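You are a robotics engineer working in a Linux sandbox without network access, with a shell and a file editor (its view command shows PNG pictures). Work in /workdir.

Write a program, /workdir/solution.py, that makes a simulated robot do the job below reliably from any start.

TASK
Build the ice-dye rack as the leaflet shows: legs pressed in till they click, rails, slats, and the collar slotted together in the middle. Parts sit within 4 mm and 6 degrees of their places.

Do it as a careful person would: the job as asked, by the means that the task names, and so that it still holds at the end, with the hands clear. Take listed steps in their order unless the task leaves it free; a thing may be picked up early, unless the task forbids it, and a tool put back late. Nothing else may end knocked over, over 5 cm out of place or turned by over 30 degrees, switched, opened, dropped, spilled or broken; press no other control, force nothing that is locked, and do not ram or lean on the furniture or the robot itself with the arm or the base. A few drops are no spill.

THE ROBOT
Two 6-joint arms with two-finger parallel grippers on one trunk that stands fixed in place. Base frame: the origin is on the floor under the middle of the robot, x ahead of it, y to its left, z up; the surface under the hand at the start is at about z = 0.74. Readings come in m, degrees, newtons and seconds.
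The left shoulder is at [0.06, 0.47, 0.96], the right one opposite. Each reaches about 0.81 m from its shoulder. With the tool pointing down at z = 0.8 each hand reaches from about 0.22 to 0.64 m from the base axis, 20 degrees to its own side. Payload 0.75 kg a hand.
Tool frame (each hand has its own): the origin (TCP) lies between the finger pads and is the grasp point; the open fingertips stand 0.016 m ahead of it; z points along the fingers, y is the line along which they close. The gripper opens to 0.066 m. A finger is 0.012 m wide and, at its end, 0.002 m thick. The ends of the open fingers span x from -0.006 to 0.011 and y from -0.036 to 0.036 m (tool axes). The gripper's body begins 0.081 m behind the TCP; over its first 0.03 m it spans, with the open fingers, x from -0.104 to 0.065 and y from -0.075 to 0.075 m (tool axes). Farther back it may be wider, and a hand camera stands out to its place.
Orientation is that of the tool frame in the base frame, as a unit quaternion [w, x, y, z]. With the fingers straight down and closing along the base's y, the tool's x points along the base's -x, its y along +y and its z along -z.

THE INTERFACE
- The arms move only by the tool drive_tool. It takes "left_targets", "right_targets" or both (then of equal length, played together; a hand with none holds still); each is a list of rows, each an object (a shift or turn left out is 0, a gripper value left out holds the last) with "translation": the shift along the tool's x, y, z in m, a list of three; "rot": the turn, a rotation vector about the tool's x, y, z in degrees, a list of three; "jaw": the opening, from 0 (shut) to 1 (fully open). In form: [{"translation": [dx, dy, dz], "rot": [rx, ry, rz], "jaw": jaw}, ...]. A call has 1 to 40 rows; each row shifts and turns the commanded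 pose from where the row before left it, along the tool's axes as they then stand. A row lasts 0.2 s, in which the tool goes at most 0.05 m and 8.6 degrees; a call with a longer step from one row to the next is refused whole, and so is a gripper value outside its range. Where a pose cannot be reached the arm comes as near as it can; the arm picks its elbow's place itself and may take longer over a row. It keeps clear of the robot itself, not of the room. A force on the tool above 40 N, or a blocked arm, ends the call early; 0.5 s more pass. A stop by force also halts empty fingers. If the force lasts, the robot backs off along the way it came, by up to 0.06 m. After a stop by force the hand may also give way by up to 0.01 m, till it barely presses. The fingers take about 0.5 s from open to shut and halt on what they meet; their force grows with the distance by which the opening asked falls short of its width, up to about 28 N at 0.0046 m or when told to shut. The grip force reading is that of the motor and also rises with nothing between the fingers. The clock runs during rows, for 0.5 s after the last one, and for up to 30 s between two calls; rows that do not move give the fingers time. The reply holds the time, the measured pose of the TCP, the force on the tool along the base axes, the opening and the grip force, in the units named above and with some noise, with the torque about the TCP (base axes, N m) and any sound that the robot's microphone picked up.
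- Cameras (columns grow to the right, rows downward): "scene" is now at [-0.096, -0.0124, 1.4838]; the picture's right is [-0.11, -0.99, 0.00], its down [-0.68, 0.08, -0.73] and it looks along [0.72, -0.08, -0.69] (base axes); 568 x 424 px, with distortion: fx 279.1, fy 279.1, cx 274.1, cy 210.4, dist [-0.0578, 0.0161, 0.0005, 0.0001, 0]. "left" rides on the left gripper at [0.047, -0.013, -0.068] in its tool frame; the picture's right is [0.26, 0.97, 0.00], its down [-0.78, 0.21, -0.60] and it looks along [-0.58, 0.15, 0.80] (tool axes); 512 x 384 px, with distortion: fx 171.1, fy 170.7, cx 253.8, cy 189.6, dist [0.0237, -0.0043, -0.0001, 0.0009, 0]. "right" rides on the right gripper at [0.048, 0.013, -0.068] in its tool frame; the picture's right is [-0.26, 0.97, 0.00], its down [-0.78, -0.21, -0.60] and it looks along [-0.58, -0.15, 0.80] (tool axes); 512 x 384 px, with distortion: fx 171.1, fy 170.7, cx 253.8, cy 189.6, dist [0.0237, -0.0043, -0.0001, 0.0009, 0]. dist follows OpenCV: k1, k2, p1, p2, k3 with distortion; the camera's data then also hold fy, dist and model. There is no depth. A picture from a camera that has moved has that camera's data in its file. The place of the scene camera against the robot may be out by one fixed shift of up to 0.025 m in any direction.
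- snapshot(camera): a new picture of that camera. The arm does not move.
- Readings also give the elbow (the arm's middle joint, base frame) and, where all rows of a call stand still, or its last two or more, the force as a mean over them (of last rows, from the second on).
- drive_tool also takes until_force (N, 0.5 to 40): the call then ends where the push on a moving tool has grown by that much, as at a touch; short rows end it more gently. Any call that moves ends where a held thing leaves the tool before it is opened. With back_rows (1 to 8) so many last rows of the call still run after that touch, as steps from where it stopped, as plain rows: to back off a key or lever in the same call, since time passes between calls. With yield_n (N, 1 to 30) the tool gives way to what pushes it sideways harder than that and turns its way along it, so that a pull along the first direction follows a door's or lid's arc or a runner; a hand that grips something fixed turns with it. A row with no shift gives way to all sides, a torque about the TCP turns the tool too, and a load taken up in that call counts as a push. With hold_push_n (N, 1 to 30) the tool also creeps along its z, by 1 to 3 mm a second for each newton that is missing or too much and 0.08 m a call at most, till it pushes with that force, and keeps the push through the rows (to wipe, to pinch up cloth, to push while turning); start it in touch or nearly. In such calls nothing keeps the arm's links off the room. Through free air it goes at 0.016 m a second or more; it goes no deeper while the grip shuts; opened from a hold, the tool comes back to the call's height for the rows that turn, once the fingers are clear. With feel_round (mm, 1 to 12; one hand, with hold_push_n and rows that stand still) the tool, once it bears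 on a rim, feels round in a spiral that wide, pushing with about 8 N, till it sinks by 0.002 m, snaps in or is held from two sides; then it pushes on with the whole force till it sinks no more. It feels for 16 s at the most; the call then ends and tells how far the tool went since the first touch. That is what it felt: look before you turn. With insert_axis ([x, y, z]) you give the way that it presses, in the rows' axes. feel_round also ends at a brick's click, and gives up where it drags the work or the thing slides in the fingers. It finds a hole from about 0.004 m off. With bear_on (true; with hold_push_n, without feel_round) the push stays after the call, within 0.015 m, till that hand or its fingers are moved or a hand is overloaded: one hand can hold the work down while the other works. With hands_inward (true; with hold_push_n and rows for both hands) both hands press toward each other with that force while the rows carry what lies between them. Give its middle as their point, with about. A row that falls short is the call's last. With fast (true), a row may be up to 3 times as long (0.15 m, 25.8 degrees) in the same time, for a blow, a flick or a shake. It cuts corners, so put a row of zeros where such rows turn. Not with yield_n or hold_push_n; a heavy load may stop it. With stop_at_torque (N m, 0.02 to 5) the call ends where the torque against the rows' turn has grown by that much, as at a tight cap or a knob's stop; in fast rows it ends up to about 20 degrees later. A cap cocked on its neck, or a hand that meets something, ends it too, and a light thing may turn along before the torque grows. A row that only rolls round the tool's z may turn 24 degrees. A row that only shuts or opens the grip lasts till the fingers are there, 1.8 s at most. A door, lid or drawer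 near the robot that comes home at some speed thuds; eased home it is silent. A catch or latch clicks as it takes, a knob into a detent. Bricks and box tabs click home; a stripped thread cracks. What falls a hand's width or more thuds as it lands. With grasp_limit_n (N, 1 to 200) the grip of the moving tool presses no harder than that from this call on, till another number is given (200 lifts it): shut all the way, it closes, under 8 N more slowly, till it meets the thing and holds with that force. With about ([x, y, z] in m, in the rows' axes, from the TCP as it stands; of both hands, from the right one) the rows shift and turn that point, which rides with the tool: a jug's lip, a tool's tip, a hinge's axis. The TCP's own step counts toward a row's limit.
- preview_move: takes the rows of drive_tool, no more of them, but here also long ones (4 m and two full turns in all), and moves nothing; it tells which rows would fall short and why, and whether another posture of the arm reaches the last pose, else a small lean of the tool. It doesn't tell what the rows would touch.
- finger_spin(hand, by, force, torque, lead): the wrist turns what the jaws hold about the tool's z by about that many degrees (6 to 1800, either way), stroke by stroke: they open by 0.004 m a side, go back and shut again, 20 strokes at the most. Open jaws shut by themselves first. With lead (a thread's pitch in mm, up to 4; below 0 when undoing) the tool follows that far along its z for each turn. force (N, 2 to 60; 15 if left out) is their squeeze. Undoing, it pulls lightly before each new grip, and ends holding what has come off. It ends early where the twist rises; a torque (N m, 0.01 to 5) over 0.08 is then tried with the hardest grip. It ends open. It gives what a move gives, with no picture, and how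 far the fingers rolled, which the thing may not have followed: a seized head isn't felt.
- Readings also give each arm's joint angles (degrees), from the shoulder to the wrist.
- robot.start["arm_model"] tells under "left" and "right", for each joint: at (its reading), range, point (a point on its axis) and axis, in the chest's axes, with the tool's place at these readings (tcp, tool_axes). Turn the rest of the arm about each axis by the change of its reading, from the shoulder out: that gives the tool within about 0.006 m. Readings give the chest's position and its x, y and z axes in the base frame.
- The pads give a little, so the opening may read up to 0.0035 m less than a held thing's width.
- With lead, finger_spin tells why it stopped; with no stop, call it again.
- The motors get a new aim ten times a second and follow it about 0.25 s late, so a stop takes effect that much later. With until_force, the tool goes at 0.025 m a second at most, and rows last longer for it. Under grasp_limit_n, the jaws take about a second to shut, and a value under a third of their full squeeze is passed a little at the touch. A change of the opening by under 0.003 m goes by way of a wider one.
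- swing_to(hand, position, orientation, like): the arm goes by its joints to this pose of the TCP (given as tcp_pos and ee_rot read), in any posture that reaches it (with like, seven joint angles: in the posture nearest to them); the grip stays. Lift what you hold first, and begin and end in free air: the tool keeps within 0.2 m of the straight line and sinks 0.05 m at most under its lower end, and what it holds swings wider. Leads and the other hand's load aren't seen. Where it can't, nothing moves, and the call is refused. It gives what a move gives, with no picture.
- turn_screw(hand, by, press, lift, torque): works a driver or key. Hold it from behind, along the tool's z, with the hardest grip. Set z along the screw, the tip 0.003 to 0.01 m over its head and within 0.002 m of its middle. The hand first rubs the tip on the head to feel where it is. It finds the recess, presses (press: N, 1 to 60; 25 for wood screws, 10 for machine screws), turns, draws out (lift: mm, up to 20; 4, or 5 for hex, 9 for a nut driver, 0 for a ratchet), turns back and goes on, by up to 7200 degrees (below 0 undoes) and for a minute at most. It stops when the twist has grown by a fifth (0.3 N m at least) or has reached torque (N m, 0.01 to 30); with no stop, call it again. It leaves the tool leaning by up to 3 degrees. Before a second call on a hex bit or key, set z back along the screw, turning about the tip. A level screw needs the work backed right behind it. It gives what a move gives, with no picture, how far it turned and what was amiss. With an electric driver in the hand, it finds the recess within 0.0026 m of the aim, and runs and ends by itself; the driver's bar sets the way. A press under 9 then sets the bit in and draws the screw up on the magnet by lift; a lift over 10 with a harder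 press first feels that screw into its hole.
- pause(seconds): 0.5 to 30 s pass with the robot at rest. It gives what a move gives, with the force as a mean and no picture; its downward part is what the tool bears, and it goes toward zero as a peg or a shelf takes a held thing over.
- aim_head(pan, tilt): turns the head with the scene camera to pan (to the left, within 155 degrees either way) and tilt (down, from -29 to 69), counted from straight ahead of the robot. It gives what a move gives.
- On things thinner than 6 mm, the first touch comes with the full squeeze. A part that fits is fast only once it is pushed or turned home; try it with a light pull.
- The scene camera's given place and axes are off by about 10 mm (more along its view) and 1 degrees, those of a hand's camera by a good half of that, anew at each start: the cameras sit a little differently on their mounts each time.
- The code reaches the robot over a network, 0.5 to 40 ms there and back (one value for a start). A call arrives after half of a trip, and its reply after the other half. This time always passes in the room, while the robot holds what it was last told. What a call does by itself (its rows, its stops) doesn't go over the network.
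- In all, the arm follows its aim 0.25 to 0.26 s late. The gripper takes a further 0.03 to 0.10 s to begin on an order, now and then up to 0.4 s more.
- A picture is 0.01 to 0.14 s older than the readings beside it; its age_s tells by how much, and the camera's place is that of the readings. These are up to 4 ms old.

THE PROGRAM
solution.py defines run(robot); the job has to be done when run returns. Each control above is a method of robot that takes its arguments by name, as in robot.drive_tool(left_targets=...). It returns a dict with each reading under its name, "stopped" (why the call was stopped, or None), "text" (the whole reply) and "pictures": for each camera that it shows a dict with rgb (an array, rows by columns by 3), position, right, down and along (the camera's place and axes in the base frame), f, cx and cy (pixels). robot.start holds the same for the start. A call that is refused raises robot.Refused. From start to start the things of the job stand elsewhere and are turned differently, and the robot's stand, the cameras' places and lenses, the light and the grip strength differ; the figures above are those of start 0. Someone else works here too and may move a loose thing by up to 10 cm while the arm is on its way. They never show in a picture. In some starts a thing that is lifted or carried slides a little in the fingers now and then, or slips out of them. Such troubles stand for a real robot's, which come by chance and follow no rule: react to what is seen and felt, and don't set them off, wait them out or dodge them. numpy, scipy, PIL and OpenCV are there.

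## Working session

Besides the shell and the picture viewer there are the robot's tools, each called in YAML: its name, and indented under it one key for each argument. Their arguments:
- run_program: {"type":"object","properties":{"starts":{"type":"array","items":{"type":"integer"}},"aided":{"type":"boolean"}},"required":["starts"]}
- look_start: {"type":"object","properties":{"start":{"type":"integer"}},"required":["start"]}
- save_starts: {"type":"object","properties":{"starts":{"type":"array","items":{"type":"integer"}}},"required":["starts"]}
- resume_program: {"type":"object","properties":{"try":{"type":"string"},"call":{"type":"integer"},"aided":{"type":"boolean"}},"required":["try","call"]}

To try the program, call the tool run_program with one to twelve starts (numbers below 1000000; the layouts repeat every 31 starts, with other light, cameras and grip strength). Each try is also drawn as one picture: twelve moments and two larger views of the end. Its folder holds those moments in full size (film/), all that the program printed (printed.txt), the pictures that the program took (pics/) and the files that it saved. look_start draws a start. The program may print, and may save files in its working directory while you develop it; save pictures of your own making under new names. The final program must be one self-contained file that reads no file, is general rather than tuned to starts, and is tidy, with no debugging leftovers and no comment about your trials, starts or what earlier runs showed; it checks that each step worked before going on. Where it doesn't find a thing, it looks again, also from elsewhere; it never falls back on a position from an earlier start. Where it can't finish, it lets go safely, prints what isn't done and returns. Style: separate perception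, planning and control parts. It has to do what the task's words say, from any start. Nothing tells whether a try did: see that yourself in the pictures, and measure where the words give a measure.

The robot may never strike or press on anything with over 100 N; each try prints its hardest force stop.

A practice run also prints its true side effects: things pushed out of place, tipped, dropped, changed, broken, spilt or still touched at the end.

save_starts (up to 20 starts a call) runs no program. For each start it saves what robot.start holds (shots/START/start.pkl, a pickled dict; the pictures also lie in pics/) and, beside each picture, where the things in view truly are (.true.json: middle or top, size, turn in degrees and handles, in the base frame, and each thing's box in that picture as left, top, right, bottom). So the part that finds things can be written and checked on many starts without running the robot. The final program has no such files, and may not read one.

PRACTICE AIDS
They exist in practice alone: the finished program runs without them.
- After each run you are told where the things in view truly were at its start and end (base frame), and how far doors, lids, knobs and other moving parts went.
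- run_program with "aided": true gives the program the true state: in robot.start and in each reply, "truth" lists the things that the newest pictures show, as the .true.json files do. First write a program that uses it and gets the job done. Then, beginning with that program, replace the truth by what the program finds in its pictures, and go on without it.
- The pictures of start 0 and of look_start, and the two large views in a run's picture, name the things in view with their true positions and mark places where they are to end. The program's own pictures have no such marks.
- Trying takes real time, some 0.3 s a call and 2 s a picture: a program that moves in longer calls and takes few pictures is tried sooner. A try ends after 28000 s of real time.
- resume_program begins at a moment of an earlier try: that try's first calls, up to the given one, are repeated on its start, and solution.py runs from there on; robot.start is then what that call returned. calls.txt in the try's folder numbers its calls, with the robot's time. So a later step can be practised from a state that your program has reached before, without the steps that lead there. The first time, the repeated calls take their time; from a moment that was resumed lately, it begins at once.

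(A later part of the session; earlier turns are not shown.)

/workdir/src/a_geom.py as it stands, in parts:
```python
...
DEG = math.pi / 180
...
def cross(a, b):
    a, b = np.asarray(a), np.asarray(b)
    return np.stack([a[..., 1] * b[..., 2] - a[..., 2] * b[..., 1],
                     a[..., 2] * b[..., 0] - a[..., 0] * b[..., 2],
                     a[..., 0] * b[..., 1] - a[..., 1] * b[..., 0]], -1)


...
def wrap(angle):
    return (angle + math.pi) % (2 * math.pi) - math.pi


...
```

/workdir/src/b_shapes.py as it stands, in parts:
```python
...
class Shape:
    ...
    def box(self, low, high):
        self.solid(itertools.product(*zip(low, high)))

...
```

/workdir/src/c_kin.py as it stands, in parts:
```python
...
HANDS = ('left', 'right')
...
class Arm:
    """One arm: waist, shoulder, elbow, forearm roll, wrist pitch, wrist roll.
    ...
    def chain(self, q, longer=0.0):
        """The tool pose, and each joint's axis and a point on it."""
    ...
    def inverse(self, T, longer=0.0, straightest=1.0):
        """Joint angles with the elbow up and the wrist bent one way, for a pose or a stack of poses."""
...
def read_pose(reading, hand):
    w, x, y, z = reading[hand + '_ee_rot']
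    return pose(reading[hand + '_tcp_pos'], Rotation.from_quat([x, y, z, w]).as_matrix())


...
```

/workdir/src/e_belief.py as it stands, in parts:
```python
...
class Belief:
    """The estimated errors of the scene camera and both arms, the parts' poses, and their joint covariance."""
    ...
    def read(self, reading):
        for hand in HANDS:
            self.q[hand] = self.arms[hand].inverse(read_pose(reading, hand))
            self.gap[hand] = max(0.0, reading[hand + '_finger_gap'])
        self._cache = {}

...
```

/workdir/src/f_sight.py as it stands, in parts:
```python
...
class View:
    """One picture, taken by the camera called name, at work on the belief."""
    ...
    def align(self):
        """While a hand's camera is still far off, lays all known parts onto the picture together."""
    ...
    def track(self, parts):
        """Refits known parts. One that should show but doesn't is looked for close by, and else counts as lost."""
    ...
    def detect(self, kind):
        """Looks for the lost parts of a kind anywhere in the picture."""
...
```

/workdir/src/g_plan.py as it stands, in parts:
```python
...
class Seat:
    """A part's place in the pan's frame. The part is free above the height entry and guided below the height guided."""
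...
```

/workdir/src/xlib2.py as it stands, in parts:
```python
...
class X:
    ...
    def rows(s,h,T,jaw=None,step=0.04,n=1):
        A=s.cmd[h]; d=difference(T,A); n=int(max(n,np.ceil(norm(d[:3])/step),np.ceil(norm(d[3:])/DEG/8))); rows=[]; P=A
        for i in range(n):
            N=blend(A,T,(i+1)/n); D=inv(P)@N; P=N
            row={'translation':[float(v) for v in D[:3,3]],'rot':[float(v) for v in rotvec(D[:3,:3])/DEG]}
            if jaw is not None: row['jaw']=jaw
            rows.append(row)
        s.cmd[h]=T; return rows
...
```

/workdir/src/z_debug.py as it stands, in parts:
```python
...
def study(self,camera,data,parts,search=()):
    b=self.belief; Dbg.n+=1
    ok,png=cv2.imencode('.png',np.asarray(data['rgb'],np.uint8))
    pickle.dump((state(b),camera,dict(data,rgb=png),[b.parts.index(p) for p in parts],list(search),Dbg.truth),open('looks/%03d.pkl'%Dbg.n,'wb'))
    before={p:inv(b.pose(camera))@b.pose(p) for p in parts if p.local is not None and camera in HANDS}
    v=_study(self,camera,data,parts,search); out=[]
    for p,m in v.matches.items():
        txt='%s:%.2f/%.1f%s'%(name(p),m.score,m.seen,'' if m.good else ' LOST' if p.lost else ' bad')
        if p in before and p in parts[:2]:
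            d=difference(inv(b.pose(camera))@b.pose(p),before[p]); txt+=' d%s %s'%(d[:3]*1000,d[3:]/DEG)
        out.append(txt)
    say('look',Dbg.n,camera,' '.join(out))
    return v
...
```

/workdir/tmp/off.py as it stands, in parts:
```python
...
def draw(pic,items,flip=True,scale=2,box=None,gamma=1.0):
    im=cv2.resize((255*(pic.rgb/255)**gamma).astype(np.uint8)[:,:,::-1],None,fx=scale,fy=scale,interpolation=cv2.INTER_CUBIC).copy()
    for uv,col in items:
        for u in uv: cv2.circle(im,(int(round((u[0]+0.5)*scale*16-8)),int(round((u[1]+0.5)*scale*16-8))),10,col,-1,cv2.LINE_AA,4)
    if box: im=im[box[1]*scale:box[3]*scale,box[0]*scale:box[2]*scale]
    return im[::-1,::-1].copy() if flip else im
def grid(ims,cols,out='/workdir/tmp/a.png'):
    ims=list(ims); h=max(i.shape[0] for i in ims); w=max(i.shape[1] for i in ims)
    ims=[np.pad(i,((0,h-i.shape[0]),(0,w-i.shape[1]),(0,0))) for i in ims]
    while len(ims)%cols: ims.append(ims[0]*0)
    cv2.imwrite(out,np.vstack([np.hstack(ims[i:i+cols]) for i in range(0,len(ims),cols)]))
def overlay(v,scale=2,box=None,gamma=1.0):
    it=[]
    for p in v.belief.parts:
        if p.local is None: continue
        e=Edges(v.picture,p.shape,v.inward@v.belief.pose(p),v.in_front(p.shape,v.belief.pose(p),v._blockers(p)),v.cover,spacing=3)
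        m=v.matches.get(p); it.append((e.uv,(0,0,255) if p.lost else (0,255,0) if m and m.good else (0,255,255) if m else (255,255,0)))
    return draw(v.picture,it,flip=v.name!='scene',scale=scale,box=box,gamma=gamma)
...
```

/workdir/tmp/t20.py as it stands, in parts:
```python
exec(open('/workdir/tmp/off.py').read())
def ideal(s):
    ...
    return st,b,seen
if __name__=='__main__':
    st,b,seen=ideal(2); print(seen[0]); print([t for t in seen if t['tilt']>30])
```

View /workdir/runs/012_start3/film.png

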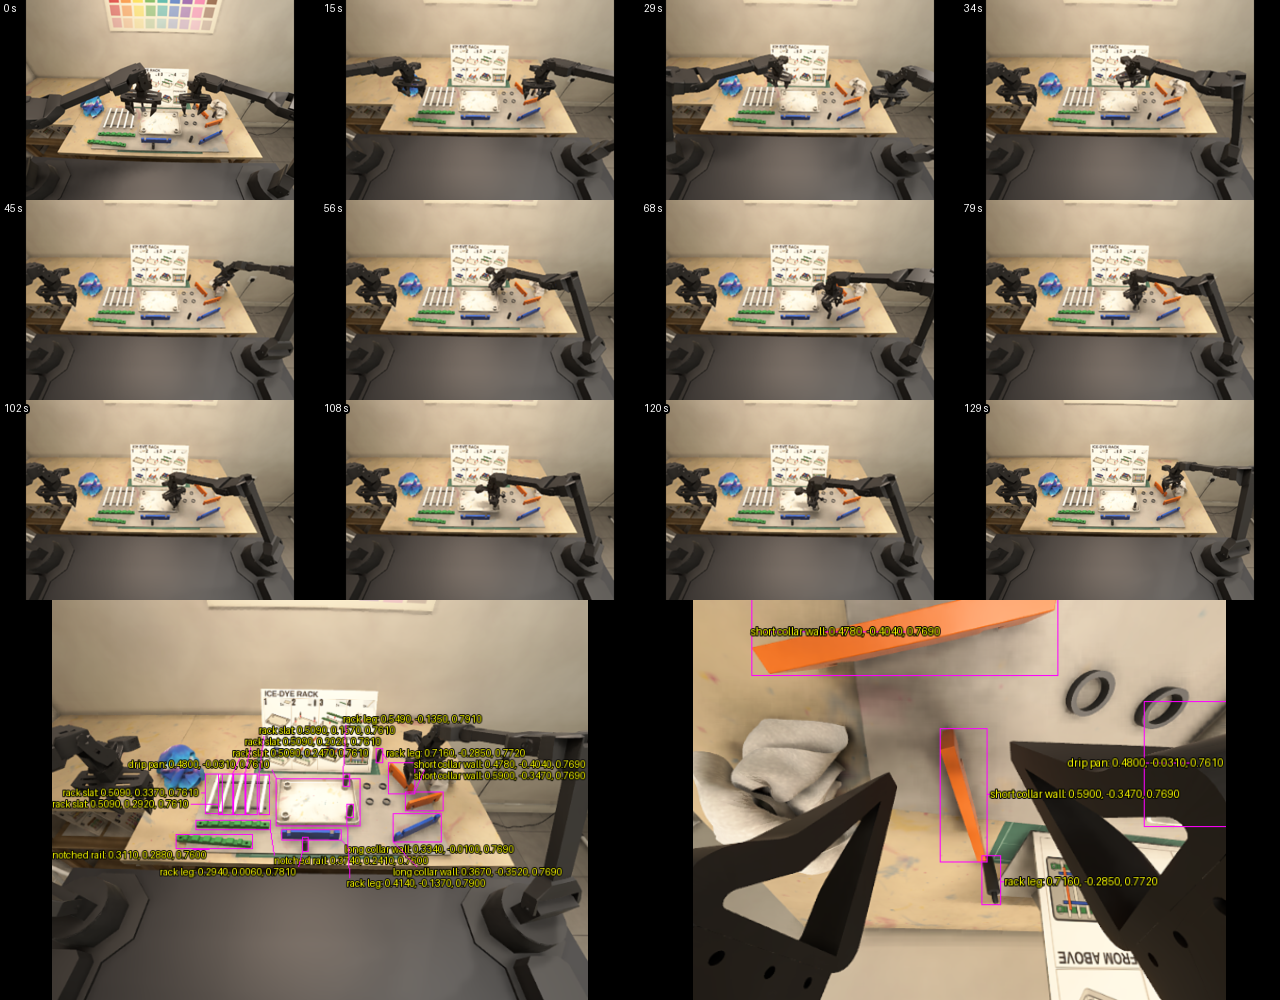

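```bash
cd /workdir; F='grep -v -E "^(left_|right_|chest|head|t:|right joints|left joints|stops so|stopped in)"'; cut -c1-200 runs/012_start3/debug.txt | tail -n +120 | eval $F | grep -v steer; echo ------; cut -c1-170 runs/012_start4/debug.txt | eval $F | grep -v -E "steer|look|> take|grip|< pick_up|> deliver|> release"
```

```text
 102.1   28     h 6.3 [-2.6  4.5  6.3] [-0.  -0.8 -0.2]
 103.9   28    < lower = False
 103.9   28    > lower le19 r[site [-0.4 -1.2 11. ] lean 16 open 40 c0.2] seat(leg -105 68)
 106.0   28     look 17 right pa1:0.31/0.4 bad d[-0.1 -0.8  0.4] [0.1 0.1 0.1] le19:0.64/0.4 d[ 0.8 -0.5 -0.4] [1.4 5.5 0.1] lo4:0.80/0.1
 108.0   28     look 18 right pa1:0.57/0.3 d[-0.7  0.1 -0.6] [ 0.  -0.2  0.2] le19:0.66/0.4 d[-0.  -0.1  0.1] [ 0.1 -0.2 -0. ] lo4:0.80/0.1
 116.3   28     height 6.751387200149561 F [-5.1, -5.7, 23.3]
 117.0   28     push 0.012 h 5.3 [0.5 1.2 5.3] [ 0.2 -0.4 -0.3] F [-9.5, -9.5, 24.2] gap 0.0168
 117.7   28     push 0.02 h 0.4 [1.2 3.4 0.4] [ 0.6 -0.7 -0.2] F [-10.7, -7.2, 25.1] gap 0.0168
 118.4   28     push 0.028 h -5.5 [ 1.8  5.5 -5.5] [ 1.  -1.  -0.1] F [-10.2, -7.7, 26.5] gap 0.0168
 119.1   28     push 0.036000000000000004 h -7.9 [ 2.   5.9 -7.8] [ 1.1 -1.1 -0.2] F [-13.8, -11.2, 31.7] gap 0.0164
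 120.0   28     STOPPED stopped in row 1 (right hand): the force on the tool passed its limit at 44 N (the readings are from after the stop); the commanded pose is now the measured one
 120.0   28     SOUND .1, 49.9] | heard: pop | stops so far: 2, the hardest at 44 N | stopped in row 1 (right hand): the force on the tool
 120.0   28     push 0.044 h -7.5 [ 2.   6.1 -7.5] [ 1.1 -1.2 -0.4] F [-2.3, -1.7, 5.5] gap 0.0164
 120.0   28     t: 120.0
heard: pop
 120.0   28    < lower = True
 120.0   28    > release le19 r[site [-0.4 -1.2 11. ] lean 16 open 40 c0.2]
 122.5   28     < grip right 40 = 40.6
 125.1   28     look 19 right pa1:0.90/0.8 d[-0.2  1.5  0.3] [ 0.   0.  -0.6] le19:0.74/0.7 d[ 5.1 -0.5 -4.1] [-1.   1.7 -0.7] lo4:0.82/0.1
 125.1   28   < deliver = True
 125.1   28   < off_seat le19 seat(leg -105 68) = ([ 2.  -1.8 -2.7] 0.005834)
 125.1   28  < fill = True
 125.1   28  > fill seat(leg 105 -68)
 125.1   29   > pick_up le21 r[site [ -9.5   0.  -22. ] lean 0 open 40 c1.2]
 125.1   29    > take le21 r[site [ -9.5   0.  -22. ] lean 0 open 40 c1.2]
 128.6   29     look 20 right le21:0.06/0.8 LOST d[-1.4 -0.1 -0.9] [ 0.1 -0.  -0.1] sh7:0.91/1.0 sh8:0.72/0.8
 128.6   29    < take = False
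 128.6   29   < pick_up = False
 128.6   29   look 21 right 
 128.6   29  < fill = False
 128.6   29  > fill seat(leg 105 68)
 128.6   29  < fill = False
------
   0.0    1  > survey
  34.2   24  > fill seat(leg -105 -68)
  34.2   24   > pick_up le20 r[site [-1.1  0.  13.9] lean -30 open 40 c0.0]
  43.9   24    < take = True
  45.0   24    > lower le20 r[site [-0.  -1.3 13.3] lean -30 open 40 c0.4] seat(leg -105 -68)
  53.8   24     SOUND .1, 50.0] | heard: snap
  53.8   24     height 6.140075975384907 F [-6.3, -2.9, 10.6]
  54.6   24     push 0.012 h 5.8 [2.8 1.2 5.8] [ 0.3 -0.9  0.2] F [-14.1, -8.5, 16.7] gap 0.0164
  55.3   24     push 0.02 h 4.8 [4.3 2.1 4.8] [ 0.6 -1.4  0.2] F [-19.2, -11.5, 19.8] gap 0.0164
  56.0   24     push 0.028 h 2.9 [6.3 3.3 2.9] [ 1.  -1.9  0.2] F [-18.0, -11.1, 20.9] gap 0.0168
  56.8   24     push 0.036000000000000004 h -0.1 [ 8.5  4.6 -0.1] [ 1.4 -2.5  0.3] F [-18.0, -10.7, 22.4] gap 0.0168
  57.5   24     push 0.044 h -4.2 [10.2  5.9 -4.3] [ 1.7 -2.9  0.1] F [-17.4, -10.6, 22.5] gap 0.0164
  58.2   24     push 0.052000000000000005 h -8.1 [13.5  7.6 -8.2] [ 2.3 -3.9  0.1] F [-18.7, -10.8, 23.6] gap 0.0152
  59.0   24     push 0.06 h -8.2 [15.3  8.9 -8.4] [ 2.5 -4.2  0.1] F [-23.6, -13.2, 27.6] gap 0.0152
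  60.0   24     STOPPED stopped in row 1 (right hand): the force on the tool passed its limit at 40 N (the readings are from after the stop); the commanded pose is now th
  60.0   24     push 0.068 h -7.4 [17.5 10.1 -7.5] [ 2.7 -4.6  0.1] F [-4.4, -2.0, 3.7] gap 0.014
  60.0   24     t: 60.0
  60.0   24    < lower = True
  64.1   25   < deliver = True
  64.1   25   < off_seat le20 seat(leg -105 -68) = ([ 0.6 -1.4  5.1] 0.002615)
  64.1   25  < fill = True
  64.1   25  > fill seat(leg -105 68)
  64.1   25   > pick_up le19 r[site [ 0.7  0.  13. ] lean -15 open 40 c0.0]
  70.6   25    < take = False
  70.6   26   > pick_up le18 r[site [ 0.7  0.  13. ] lean -15 open 40 c0.0]
  78.1   27    < take = True
  79.5   27    > lower le18 r[site [-0.9  0.  14.6] lean -15 open 40 c0.0] seat(leg -105 68)
  89.2   27     SOUND .1, 50.0] | heard: snap | stops so far: 1, the hardest at 40 N
  89.2   27     height 5.309929403121028 F [-5.6, -4.5, 18.5]
 106.0   27     t: 106.0
the right tool went since the first touch: [-0.0053, 0.0042, -0.0006]
 106.0   27     h 5.1 [-5.1  4.7  5.1] [-0.5  0.  -0.6]
 107.7   27    < lower = False
 107.7   27    > lower le18 r[site [-1.8  0.1 14.3] lean -15 open 40 c0.0] seat(leg -105 68)
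 119.7   27     height 5.173700224769706 F [-5.1, -5.6, 13.8]
 120.4   27     push 0.012 h 4.4 [4.2 2.2 4.4] [ 0.5 -0.9  0.2] F [-11.3, -8.9, 19.7] gap 0.0164
 121.2   27     push 0.02 h 0.7 [6.3 4.1 0.7] [ 1.1 -1.2 -0.2] F [-12.5, -9.6, 21.2] gap 0.0168
 121.9   27     push 0.028 h -3.4 [ 7.6  5.9 -3.4] [ 1.4 -1.7 -0.2] F [-12.3, -8.8, 23.6] gap 0.0168
 122.6   27     push 0.036000000000000004 h -5.3 [ 8.5  6.6 -5.2] [ 1.6 -1.9 -0.2] F [-13.9, -10.8, 27.2] gap 0.0164
 123.4   27     push 0.044 h -9.9 [11.2 10.2 -9.8] [ 2.3 -2.7 -0. ] F [-11.8, -7.6, 24.7] gap 0.014
 124.4   27     STOPPED stopped in row 1 (right hand): the force on the tool passed its limit at 40 N (the readings are from after the stop); the commanded pose is now th
 124.4   27     SOUND .1, 50.0] | heard: pop | stops so far: 2, the hardest at 40 N | stopped in row 1 (right hand): the force on the tool
 124.4   27     push 0.052000000000000005 h -9.7 [11.9 10.8 -9.6] [ 2.4 -2.8 -0. ] F [0.7, 0.8, 2.4] gap 0.0136
 124.4   27     t: 124.4
heard: pop
 124.4   27    < lower = True
 125.1   27     SOUND .1, 50.0] | heard: snap | stops so far: 2, the hardest at 40 N
 128.5   28   < deliver = True
 128.5   28   < off_seat le18 seat(leg -105 68) = ([ 1.3 -2.6  1.5] 0.008815)
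 128.5   28  < fill = True
 128.5   28  > fill seat(leg 105 -68)
 128.5   28  < fill = False
 128.5   28  > fill seat(leg 105 68)
 128.5   28   > pick_up le17 r[site [ 5.4  0.  10.6] lean 45 open 40 c0.0]
 136.5   28    < take = True
 137.6   28    > lower le17 r[site [-6.7 -1.8 11. ] lean 45 open 40 c0.5] seat(leg 105 68)
 148.5   28     height 18.518353849162338 F [-8.2, -7.1, 12.4]
 165.2   28     t: 165.2
the right tool went since the first touch: [-0.0001, -0.0042, -0.0034]
 165.2   28     h 15.3 [ 3.1  3.3 15. ] [ 2.5 -1.1 -0.9]
 166.8   28    < lower = False
 166.8   28    > lower le17 r[site [-5.7 -1.6 10.2] lean 45 open 40 c0.6] seat(leg 105 68)
 179.3   29     SOUND .1, 50.0] | heard: snap | stops so far: 2, the hardest at 40 N
 179.3   29     height 5.725437098904718 F [-0.8, -4.0, 11.1]
 180.0   29     push 0.012 h 5.8 [2.1 4.2 5.7] [ 1.3 -0.6  0.1] F [-6.6, -10.1, 15.5] gap 0.0164
 180.8   29     push 0.02 h 5.0 [3.1 5.7 4.8] [ 2.3 -1.1  0. ] F [1.8, -4.3, 19.4] gap 0.0164
 181.5   29     push 0.028 h 5.0 [3.1 5.8 4.8] [ 2.4 -1.2  0.1] F [1.0, -3.0, 18.0] gap 0.0164
 182.2   29     push 0.036000000000000004 h 4.3 [3.3 6.6 4. ] [ 2.9 -1.5 -0.2] F [-1.2, -5.7, 21.8] gap 0.0164
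 183.0   29     push 0.044 h 4.2 [3.4 6.8 3.9] [ 3.  -1.6 -0.3] F [-0.2, -3.8, 22.2] gap 0.0164
 183.7   29     push 0.052000000000000005 h 3.4 [3.7 7.8 3.1] [ 3.5 -1.8 -0.1] F [-0.5, -5.0, 23.4] gap 0.0164
 184.4   29     push 0.06 h 3.4 [3.8 7.9 3.1] [ 3.5 -1.8 -0.1] F [-1.2, -5.4, 24.4] gap 0.0164
 185.4   29     push 0.068 h 2.8 [4.  8.1 2.4] [ 4.5 -2.6 -0.5] F [2.2, -2.2, 25.7] gap 0.0164
 186.1   29     push 0.076 h 2.8 [4.1 8.1 2.4] [ 4.5 -2.5 -0.6] F [2.6, -0.9, 25.4] gap 0.0164
 186.8   29     push 0.084 h 2.5 [4.2 8.4 2. ] [ 5.2 -3.  -0.6] F [2.0, -2.2, 29.5] gap 0.0164
 186.8   29    < lower = True
 192.7   29   < deliver = True
 192.7   29   < off_seat le17 seat(leg 105 68) = ([0.8 0.5 3.2] 0.04003)
 192.7   29  < fill = True
```

```bash
cd /workdir; F='grep -v -E "^(left_|right_|chest|head|t:|right joints|left joints|stops so|stopped in)"'; cut -c1-150 runs/012_start1/debug.txt | eval $F | grep -v -E "steer|look|> take|grip|< pick_up|> deliver|> release|push 0.0[2-9]"; cat runs/012_start1/printed.txt | tail -5; ls runs/012_start1
```

```text
   0.0    1  > survey
  33.9   24  > fill seat(leg -105 -68)
  33.9   24   > pick_up le17 r[site [ 0.7  0.  13. ] lean -15 open 40 c0.0]
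  42.9   25    < take = True
  44.0   25    > lower le17 r[site [ 0.2 -0.7 12.3] lean -15 open 40 c0.2] seat(leg -105 -68)
  52.9   25     height 18.58620795807864 F [-5.8, -1.8, 17.3]
  53.7   25     push 0.012 h 17.9 [10.2  6.  18. ] [ 1.5 -2.3 -0.5] F [-10.8, -2.5, 21.2] gap 0.0164
  59.0   25     STOPPED stopped in row 1 (right hand): the force on the tool passed its limit at 40 N (the readings are from after the stop); the comm
  59.0   25     t: 59.0
  59.0   25    < lower = True
  63.5   25   < deliver = True
  63.5   25   < off_seat le17 seat(leg -105 -68) = ([ 18.9 -24.7  -4.3] 0.111)
  63.5   25  < fill = True
  63.5   25  > fill seat(leg -105 68)
  63.5   26   > pick_up le19 r[site [ 3.1  0.  12. ] lean 15 open 40 c0.0]
  70.7   26    < take = True
  71.8   26    > lower le19 r[site [-1.2 -0.7 12.1] lean 15 open 40 c0.1] seat(leg -105 68)
  80.4   26     height 13.754569206620104 F [-0.7, 0.2, 22.4]
  97.1   26     t: 97.1
the right tool went since the first touch: [-0.0023, -0.0002, -0.0031]
  97.1   26     h 10.6 [ 2.7  2.5 10.6] [-0.4  0.1  1.3]
  98.7   26    < lower = False
  98.7   26    > lower le19 r[site [-3.4 -1.1 14. ] lean 8 open 40 c0.0] seat(leg -105 68)
 110.0   27     SOUND .1, 49.9] | heard: snap | stops so far: 1, the hardest at 40 N
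 110.0   27     height 3.6007308653936976 F [-2.7, -1.7, 23.7]
 110.7   27     push 0.012 h 0.5 [1.  1.4 0.5] [ 0.3 -0.3  0.1] F [-5.0, -3.1, 24.2] gap 0.0169
 113.0   27     STOPPED stopped in row 1 (right hand): the force on the tool passed its limit at 48 N (the readings are from after the stop); the comm
 113.0   27     SOUND .1, 49.9] | heard: pop | stops so far: 2, the hardest at 48 N | stopped in row 1 (right hand): the force on the tool
 113.0   27     t: 113.0
heard: pop
 113.0   27    < lower = True
 117.1   27   < deliver = True
 117.1   27   < off_seat le19 seat(leg -105 68) = ([ 0.4 -2.3 -1.3] 0.0245)
 117.1   27  < fill = True
 117.1   27  > fill seat(leg 105 -68)
 117.1   27   > pick_up le18 r[site [-2.6  0.  13.4] lean -45 open 40 c0.1]
 124.5   27    < take = True
 125.8   27    > lower le18 r[site [ 0.8  3.1 11.3] lean -45 open 40 c0.7] seat(leg 105 -68)
 133.5   27     height 18.56564938757199 F [-10.3, -5.2, 14.0]
 150.4   27     t: 150.4
the right tool went since the first touch: [-0.0007, -0.0022, -0.0001]
 150.4   27     h 18.5 [ 5.3  2.6 18.4] [ 1.6 -1.6 -1. ]
 152.0   27    < lower = False
 152.0   27    > lower le18 r[site [ 0.9  3.4 10.7] lean -44 open 40 c0.7] seat(leg 105 -68)
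 163.5   28     SOUND .1, 49.9] | heard: snap | stops so far: 2, the hardest at 48 N
 163.5   28     height 5.568037874499443 F [-14.1, -11.4, 15.5]
 164.2   28     push 0.012 h 5.5 [0.6 1.7 5.4] [ 0.6 -0.7  0.4] F [-10.6, -9.9, 17.2] gap 0.0164
 169.1   28     STOPPED stopped in row 1 (right hand): the force on the tool passed its limit at 40 N (the readings are from after the stop); the comm
 169.1   28     t: 169.1
 169.1   28    < lower = True
 173.4   28   < deliver = True
 173.4   28   < off_seat le18 seat(leg 105 -68) = ([ 5.7 -4.8  2. ] 0.04473)
 173.4   28  < fill = True
 173.4   28  > fill seat(leg 105 68)
 173.4   28   > pick_up le20 r[site [ 0.7  0.  13. ] lean -15 open 40 c0.0]
 182.7   28    < take = True
 183.8   28    > lower le20 r[site [-0.6 -0.6 11.8] lean -15 open 40 c0.2] seat(leg 105 68)
 198.3   28     height 6.539951291019808 F [-2.2, -2.2, 6.9]
 204.9   28     STOPPED stopped in row 5 (right hand): it sank and bears again, or is held from two sides; the commanded pose is now the measured one
 204.9   28     SOUND .1, 49.9] | heard: snap | stops so far: 3, the hardest at 48 N | stopped in row 5 (right hand): it sank and bears ag
 204.9   28     t: 204.9
the right tool went since the first touch: [-0.0019, -0.0021, -0.0013]
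heard: snap
 204.9   28     h 5.2 [0.4 1.  5.2] [ 1.6 -1.3 -0. ]
 206.6   29    < lower = False
 206.6   29    > lower le20 r[site [-0.9 -1.  11. ] lean -15 open 40 c0.3] seat(leg 105 68)
 221.3   29     height 11.666857866955095 F [-6.1, -6.0, 1.1]
 222.2   29     push 0.012 h 9.2 [-5.6 -7.1  9.3] [ 1.5 -1.8 -0.1] F [0.3, 2.2, 12.6] gap 0.0164
 230.7   29     STOPPED stopped in row 2 (right hand): the force on the tool passed its limit at 47 N (the readings are from after the stop); the comm
 230.7   29     t: 230.7
 230.7   29    < lower = True
 231.4   29     SOUND .1, 49.9] | heard: pop | stops so far: 4, the hardest at 48 N
 234.9   29   < deliver = True
 234.9   29   < off_seat le20 seat(leg 105 68) = ([-1.9 -0.3  2.5] 0.09422)
 234.9   29  < fill = True
calls.pkl
calls.txt
debug.txt
film
film.png
looks
pics
printed.txt
solution.py
```

```bash
cd /workdir; cat > tmp/lk.py <<'E'
# usage: lk.py RUNDIR N [N...]  replays looks and draws overlays.  env: S scale, BOX=x0,y0,x1,y1, PRE=1 (before update), G gamma, RAW=1
exec(open('/workdir/tmp/off.py').read())
def load(run,n):
    start=pickle.load(open(f'/workdir/runs/{run}/looks/start.pkl','rb'))
    st,camera,data,idx,search,truth=pickle.load(open(f'/workdir/runs/{run}/looks/{n:03d}.pkl','rb'))
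    b=Belief(start); e,P,parts,q,gap,seen=st
    b.errors,b.P,b.q,b.gap,b.seen_at=e,P,q,gap,seen
    for p,d in zip(b.parts,parts):
        d=dict(d); d['parent']=b.parts[d['parent']] if isinstance(d['parent'],int) else d['parent']
        if d['seat']:
            s=Seat.__new__(Seat); vars(s).update(d['seat']); d['seat']=s
        vars(p).update(d)
    b._cache={}
    data=dict(data,rgb=cv2.imdecode(data['rgb'],1))
    return b,camera,data,[b.parts[i] for i in idx],search,truth
def nm(x): return '%s%d'%(x.kind[:2],(x.rows.start-66)//6)
def replay(run,n):
    b,camera,data,parts,search,truth=load(run,n)
    v=View(b,camera,data)
    if not os.environ.get('PRE'):
        if camera in HANDS: v.align()
        v.track(parts)
        for k in search: v.detect(k)
    return b,v,truth
if __name__=='__main__' and sys.argv[0].endswith('lk.py'):
    ims=[]; box=os.environ.get('BOX'); box=box and [int(x) for x in box.split(',')]
    for n in map(int,sys.argv[2:]):
        b,v,truth=replay(sys.argv[1],n)
        print(n,v.name,' '.join('%s:%.2f/%.1f%s'%(nm(p),m.score,m.seen,'' if m.good else '!') for p,m in v.matches.items()))
        S=int(os.environ.get('S',2)); G=float(os.environ.get('G',1))
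        if os.environ.get('RAW'): ims.append(draw(v.picture,[],flip=v.name!='scene',scale=S,box=box,gamma=G))
        ims.append(overlay(v,S,box,G))
    grid(ims,int(os.environ.get('C',2)))
E
sed -n 1,60p runs/012_start1/debug.txt | cut -c1-210 | grep -v -E "^(left_|right_|chest|head|t:|right joints|left joints|stops so|stopped in)" | sed -n 9,36p;  BOX=130,110,400,330 timeout 100 python3 tmp/lk.py 012_start1 8 9 10 11
```

```text
  33.9   24  > fill seat(leg -105 -68)
  33.9   24   > pick_up le17 r[site [ 0.7  0.  13. ] lean -15 open 40 c0.0]
  33.9   24    > take le17 r[site [ 0.7  0.  13. ] lean -15 open 40 c0.0]
  38.7   25     look 8 right le17:0.87/1.0 d[ 0.1 -0.4 -1.1] [0.1 0.  0. ] pa1:0.72/0.8 d[ 0.9 -1.5  0.3] [0.1 0.1 0. ] lo5:0.90/1.0 lo4:0.93/0.6 le19:0.91/0.5
  40.4   25     look 9 right le17:0.83/1.0 d[ 0.   0.4 -0.1] [-0.1 -0.   0.1] pa1:0.61/0.6 d[0.2 0.2 0.2] [-0.1  0.   0.1] lo5:0.91/0.9 lo4:0.77/0.5
  41.2   25     steer z802.0 err [-0.7  1.2 -0.3] [ 0.2  0.3 -0.1] F [0.3 0.4 2.1]
  42.0   25     steer z795.0 err [ 0.4  0.1 -0.3] [0.1 0.1 0.2] F [1.3 0.1 2.2]
  42.9   25     < grip right 0 = 16.4
  42.9   25    < take = True
  44.0   25   < pick_up = True
  44.0   25   > deliver le17 seat(leg -105 -68)
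  44.0   25    > lower le17 r[site [ 0.2 -0.7 12.3] lean -15 open 40 c0.2] seat(leg -105 -68)
  46.1   25     look 10 right pa1:0.87/0.3 d[ 0.8 -0.2 -0.5] [ 0. -0. -0.] le17:0.81/0.6 d[ 0.3 -0.  -0.4] [ 0.1 -0.1 -0. ]
  48.1   25     steer z823.7 err [-1.9  0.9 -3.2] [-0.1  0.4 -0. ] F [-0.1  0.2  1.8]
  48.1   25     look 11 right pa1:0.64/0.2 d[-0.5  0.  -0. ] [0.  0.  0.1] le17:0.61/0.6 d[ 1.7 -0.3 -1. ] [ 0.6  3.1 -0.2] le18:0.84/0.4
  49.0   25     steer z819.3 err [-1.6 -0.8 -2.3] [-0.   0.2  0.2] F [ 9.   4.8 -2.4]
  49.8   25     steer z818.3 err [-1.   0.1 -0. ] [ 0.5 -0.1  0.2] F [ 3.4  1.7 -1.4]
  50.5   25     steer z815.3 err [-1.2 -0.5  3.1] [ 0.2 -0.   0.3] F [-1.4 -0.5  0.4]
  51.2   25     steer z812.3 err [ 0.2 -0.3  2.8] [0.1 0.1 0. ] F [-5.8 -1.9  2.6]
  52.9   25     height 18.58620795807864 F [-5.8, -1.8, 17.3]
  53.7   25     push 0.012 h 17.9 [10.2  6.  18. ] [ 1.5 -2.3 -0.5] F [-10.8, -2.5, 21.2] gap 0.0164
  54.4   25     push 0.02 h 16.6 [13.   8.9 16.8] [ 2.  -3.1 -0.6] F [-10.3, -1.7, 24.1] gap 0.0166
  55.1   25     push 0.028 h 14.7 [16.2 11.5 14.8] [ 2.5 -4.1 -0.5] F [-7.8, 0.0, 25.1] gap 0.0166
  55.8   25     push 0.036000000000000004 h 12.6 [18.3 13.3 12.8] [ 2.8 -4.7 -0.5] F [-6.2, 1.7, 26.0] gap 0.0164
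  56.6   25     push 0.044 h 8.5 [21.3 16.1  8.7] [ 3.2 -5.3 -0.4] F [-1.6, 4.8, 25.3] gap 0.0166
  57.3   25     push 0.052000000000000005 h -4.8 [21.9 17.7 -4.7] [ 2.9 -5.2  0.2] F [-4.4, 1.6, 25.6] gap 0.0166
  58.0   25     push 0.06 h -5.0 [22.1 17.7 -4.8] [ 2.9 -5.2  0.3] F [-15.3, -2.6, 31.5] gap 0.0164
  59.0   25     STOPPED stopped in row 1 (right hand): the force on the tool passed its limit at 40 N (the readings are from after the stop); the commanded pose is now the measured one
8 right le17:0.87/1.0 pa1:0.72/0.8 lo5:0.90/1.0 lo4:0.93/0.6 le19:0.91/0.5
9 right le17:0.83/1.0 pa1:0.61/0.6 lo5:0.91/0.9 lo4:0.77/0.5
10 right pa1:0.87/0.3 le17:0.81/0.6
11 right pa1:0.64/0.2 le17:0.61/0.6 le18:0.84/0.4
```

View /workdir/tmp/a.png

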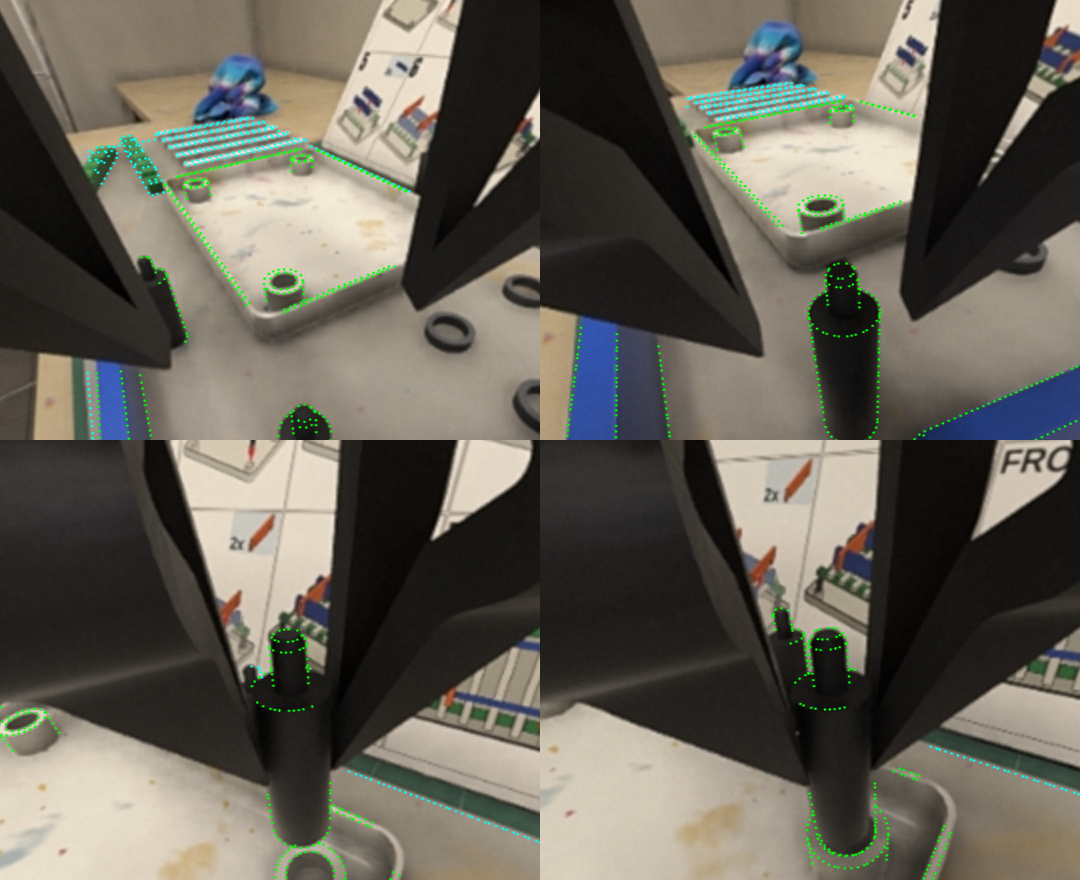

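```bash
cd /workdir; RAW=1 S=5 G=0.6 BOX=195,110,295,250 C=4 timeout 100 python3 tmp/lk.py 012_start1 11; cp tmp/a.png tmp/b.png;  PRE=1 S=5 G=0.6 BOX=195,110,295,250 C=1 timeout 100 python3 tmp/lk.py 012_start1 11; python3 -c "
import cv2,numpy as np
a=cv2.imread('tmp/b.png')[:,:1000];b=cv2.imread('tmp/a.png');cv2.imwrite('tmp/a.png',np.hstack([a,b]))"
```

```text
11 right pa1:0.64/0.2 le17:0.61/0.6 le18:0.84/0.4
11 right 
```

View /workdir/tmp/a.png

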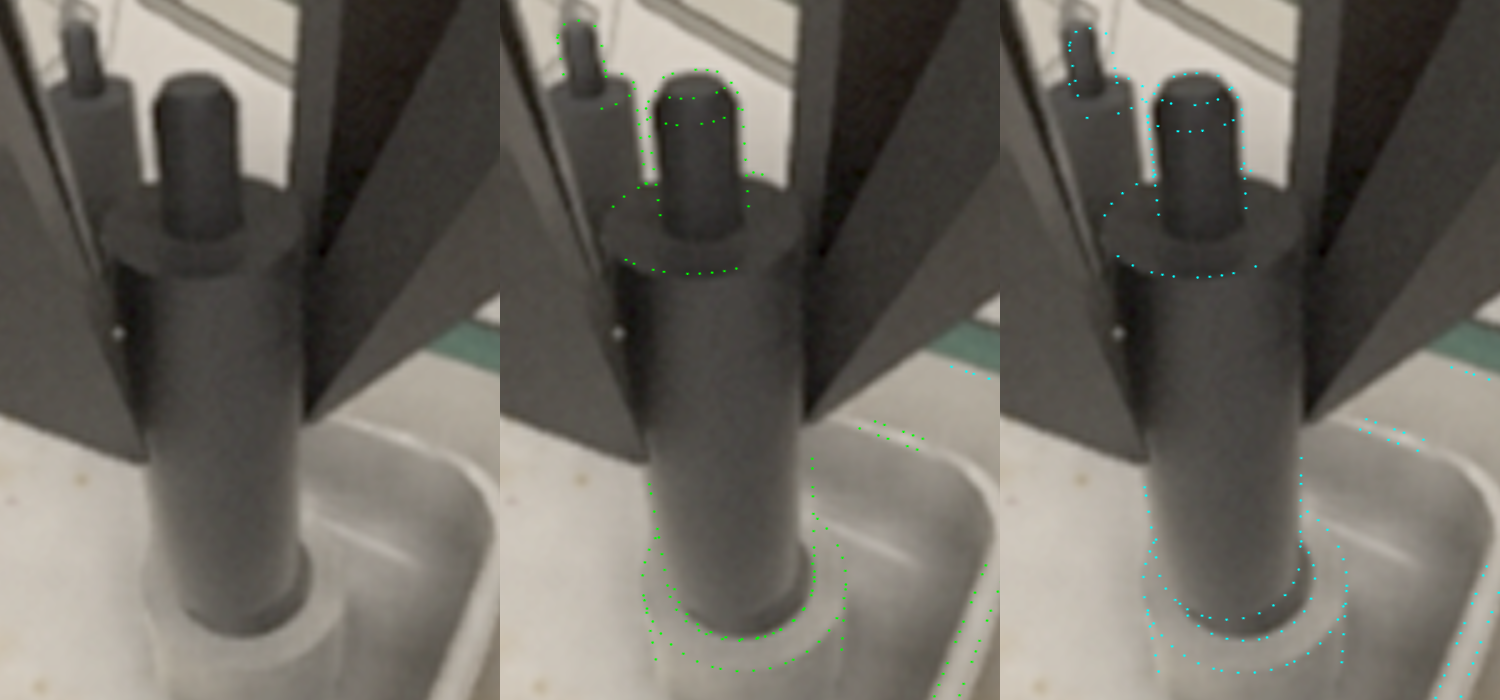

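```bash
cd /workdir; cat > tmp/k1.py <<'E'
exec(open('/workdir/tmp/off.py').read())
for run in sys.argv[1:]:
    start=pickle.load(open(f'runs/{run}/looks/start.pkl','rb')); calls=pickle.load(open(f'runs/{run}/calls.pkl','rb'))
    for hand in HANDS:
        arm=Arm(start,hand); X=[];Y=[];Q=[]
        for c in calls:
            if c['stopped'] or c['opt'] or hand not in c['rows']: continue
            T=read_pose(c,hand); q=arm.inverse(T); qc=arm.inverse(c['aim'][hand])
            tool,axes,points=arm.chain(q); J=np.vstack([cross(axes,tool[:3,3]-points).T,axes.T])
            W=np.r_[c[hand+'_ft_force'],c[hand+'_ft_torque']]
            X.append(wrap(qc-q)/DEG);Y.append(-J.T@W);Q.append(q)
        if len(X)<15: continue
        X,Y=np.array(X),np.array(Y); out=[]
        for j in range(6):
            A=np.c_[X[:,j],np.ones(len(X))]; k=np.linalg.lstsq(A,Y[:,j],rcond=None)[0]
            out.append('%.3f%+.2f(%.2f/%.2f)'%(k[0],k[1],(Y[:,j]-A@k).std(),Y[:,j].std()))
        print(run,hand,len(X),' '.join(out))
E
timeout 100 python3 tmp/k1.py 012_start{1,3,4,7}
```

```text
012_start1 right 149 0.752-0.19(0.57/0.61) 2.042+1.42(3.14/5.39) -0.347+0.79(2.60/2.65) 0.260-0.11(0.27/0.31) 0.183-0.35(0.98/0.99) 0.002+0.00(0.04/0.04)
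012_start3 right 70 0.344+0.06(0.33/0.35) 2.037+1.13(2.68/3.93) 1.626+0.03(1.06/1.33) 0.001-0.01(0.12/0.12) 1.098-0.32(0.94/1.21) 0.034-0.00(0.03/0.03)
012_start4 right 110 1.100+0.06(0.69/0.83) 1.588+1.60(3.46/5.56) -0.602+0.46(2.48/3.05) 0.310-0.12(0.33/0.42) 0.428-0.25(1.14/1.23) 0.007+0.01(0.03/0.03)
012_start7 right 113 0.933-0.06(0.63/0.68) 2.517+1.45(3.17/5.54) -0.102+0.55(2.46/2.46) 0.016-0.13(0.48/0.48) 1.115-0.47(0.81/1.05) 0.030-0.01(0.05/0.05)
```

View /workdir/runs/012_start1/film.png

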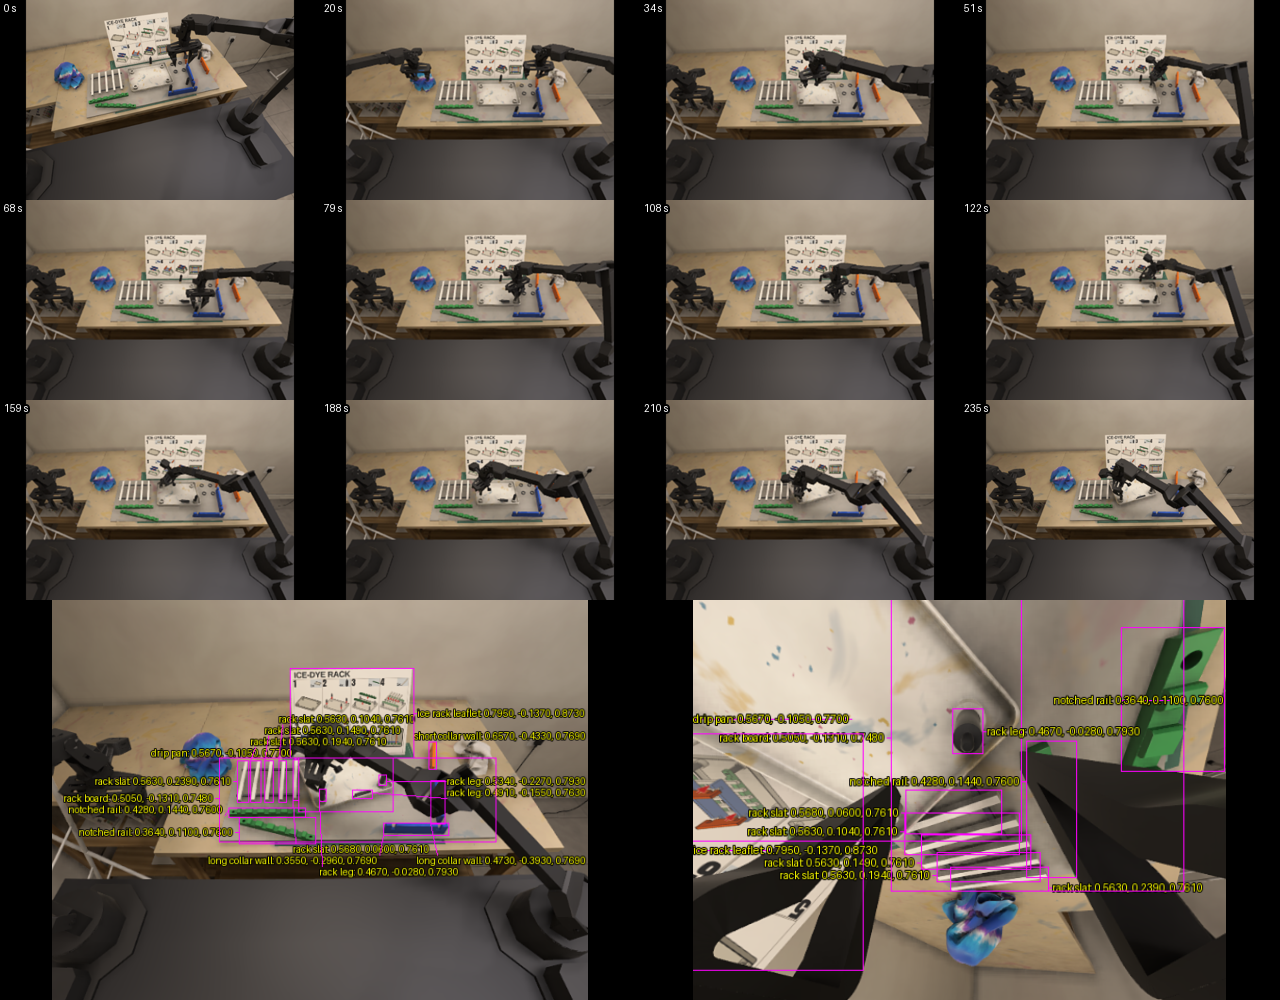

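```bash
cd /workdir; cat > tmp/k2.py <<'E'
exec(open('/workdir/tmp/off.py').read())
run,hand,t0,t1=sys.argv[1],sys.argv[2],float(sys.argv[3]),float(sys.argv[4])
start=pickle.load(open(f'runs/{run}/looks/start.pkl','rb')); calls=pickle.load(open(f'runs/{run}/calls.pkl','rb'))
arm=Arm(start,hand)
np.set_printoptions(precision=2,suppress=True,linewidth=200,formatter={'float':lambda x:'%5.2f'%x})
for c in calls:
    if not t0<=c['t']<=t1: continue
    T=read_pose(c,hand); q=arm.inverse(T); qc=arm.inverse(c['aim'][hand])
    tool,axes,points=arm.chain(q); J=np.vstack([cross(axes,tool[:3,3]-points).T,axes.T])
    W=np.r_[c[hand+'_ft_force'],c[hand+'_ft_torque']]
    print('%5.1f'%c['t'],'lag',wrap(qc-q)/DEG,'tau',-J.T@W,'W',W[:3].round(0).astype(int),'S' if c['stopped'] else '')
E
timeout 100 python3 tmp/k2.py 012_start3 right 45 62; timeout 100 python3 tmp/k2.py 012_start4 right 176 188
```

```text
 45.0 lag [-0.02 -1.84 -0.34 -1.06 -0.00  0.72] tau [-0.18 -1.05 -0.38 -0.07  0.15 -0.02] W [ 1  0 -3] 
 47.8 lag [ 0.12  0.47 -0.49 -0.31  0.06  0.29] tau [ 0.06 -0.39 -1.65  0.04 -1.20 -0.00] W [-5 -4  0] 
 48.9 lag [-0.02  0.42  0.45 -0.00 -0.56 -0.24] tau [ 0.28  1.00  0.85  0.13  0.24  0.03] W [2 0 2] 
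 49.8 lag [-0.07  0.34  0.46  0.15 -0.33 -0.26] tau [-0.42  1.31  0.87 -0.16  0.13 -0.02] W [0 1 2] 
 50.6 lag [-0.05  0.26  0.50 -0.09 -0.74  0.03] tau [ 0.30  0.14 -0.48  0.16 -0.50  0.03] W [-2 -2  1] 
 51.3 lag [-0.03  0.16  0.62 -0.33 -0.54  0.17] tau [-0.16  0.65  0.56 -0.04  0.12 -0.01] W [1 1 1] 
 52.2 lag [-0.01  0.42  0.17 -0.44 -0.24  0.28] tau [-0.02  0.85  0.39  0.03 -0.06  0.04] W [0 0 2] 
 52.9 lag [-0.01  0.48  0.33 -0.54 -0.53  0.24] tau [-0.51  1.09  0.41 -0.10 -0.12  0.03] W [-1  0  2] 
 54.7 lag [ 0.03  1.13  0.72 -0.36 -1.24  0.06] tau [ 0.02  5.24  0.54 -0.13 -1.44 -0.02] W [-8 -6 12] 
 55.4 lag [-0.00  1.91  0.79 -0.18 -1.73 -0.23] tau [ 0.33  7.85  0.76 -0.09 -2.24 -0.07] W [-12  -9  18] 
 56.1 lag [-0.01  2.49  0.88 -0.13 -1.69 -0.27] tau [ 0.65 10.20  2.02 -0.02 -1.99 -0.05] W [-12 -10  22] 
 56.8 lag [-0.07  2.91  0.87 -0.07 -1.50 -0.42] tau [-0.09 10.97  2.02 -0.19 -2.18 -0.08] W [-14 -10  24] 
 57.5 lag [-0.12  3.16  1.00 -0.03 -1.41 -0.60] tau [-0.34 11.43  2.73 -0.20 -1.77 -0.05] W [-13  -8  24] 
 58.2 lag [-0.15  3.69  0.73  0.00 -1.14 -0.63] tau [ 0.26 12.36  2.99 -0.12 -1.80 -0.07] W [-13 -10  26] 
 59.3 lag [ 0.00  0.00  0.00  0.00  0.00  0.00] tau [-0.55  0.84  1.05 -0.12  0.46  0.02] W [2 2 1] S
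 60.0 lag [ 0.10  0.87  0.06  0.01  0.08 -0.26] tau [ 0.98  5.16  2.34  0.19  0.12 -0.03] W [-1 -2  9] 
 61.7 lag [ 0.15  0.89  0.07 -0.01  0.05 -0.19] tau [ 0.22  0.09  0.62  0.04  0.36  0.02] W [2 1 0] 
176.1 lag [ 0.70 -0.79 -0.06  0.57 -1.05  0.28] tau [ 1.29  3.61  2.44 -0.09  0.92  0.04] W [4 2 5] 
176.8 lag [ 0.65 -0.56  0.12  0.74 -1.34  0.02] tau [ 0.34  2.91  1.27 -0.15 -0.15  0.06] W [-1 -3  5] 
177.6 lag [ 0.67 -0.61  0.56  0.94 -1.59  0.08] tau [ 1.25  2.52  1.56  0.00  0.50  0.02] W [2 0 4] 
179.3 lag [ 0.72 -0.13  0.86  0.76 -1.83 -0.02] tau [ 1.13  6.95  3.42 -0.42  0.16  0.04] W [-1 -4 11] 
180.0 lag [ 0.72  0.77  0.07  0.42 -1.49  0.26] tau [ 0.55  8.74  3.45 -0.69 -0.86 -0.01] W [ -7 -10  16] 
180.8 lag [ 0.75  2.12 -1.90 -0.53 -0.14  1.24] tau [ 2.75 13.06  7.12 -0.91  1.31 -0.01] W [ 2 -4 19] 
181.5 lag [ 0.75  3.24 -2.65 -0.46 -0.36  1.17] tau [ 1.72 12.15  6.66 -0.93  1.16  0.04] W [ 1 -3 18] 
182.2 lag [ 0.70  4.68 -4.39 -0.87  0.50  1.50] tau [ 1.60 14.31  7.48 -1.15  0.93  0.07] W [-1 -6 22] 
183.0 lag [ 0.68  5.94 -5.46 -0.81  0.49  1.33] tau [ 1.38 14.90  8.06 -1.28  1.26  0.05] W [ 0 -4 22] 
183.7 lag [ 0.70  7.18 -6.80 -1.40  0.94  2.00] tau [ 1.74 15.59  8.33 -1.35  1.24  0.00] W [ 0 -5 23] 
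184.4 lag [ 0.70  8.51 -7.95 -1.31  0.79  1.87] tau [ 1.48 16.16  8.56 -1.42  1.15  0.03] W [-1 -5 24] 
185.4 lag [ 0.66 11.22 -12.57 -2.93  3.69  3.77] tau [ 2.11 17.90 10.20 -1.60  2.17 -0.01] W [ 2 -2 26] 
186.1 lag [ 0.66 12.96 -14.56 -3.10  4.05  3.93] tau [ 1.73 17.86 10.32 -1.67  2.24  0.00] W [ 3 -1 25] 
186.8 lag [ 0.68 15.49 -18.61 -4.78  6.27  6.03] tau [ 1.95 20.56 11.73 -1.92  2.40  0.00] W [ 2 -2 30] 
```

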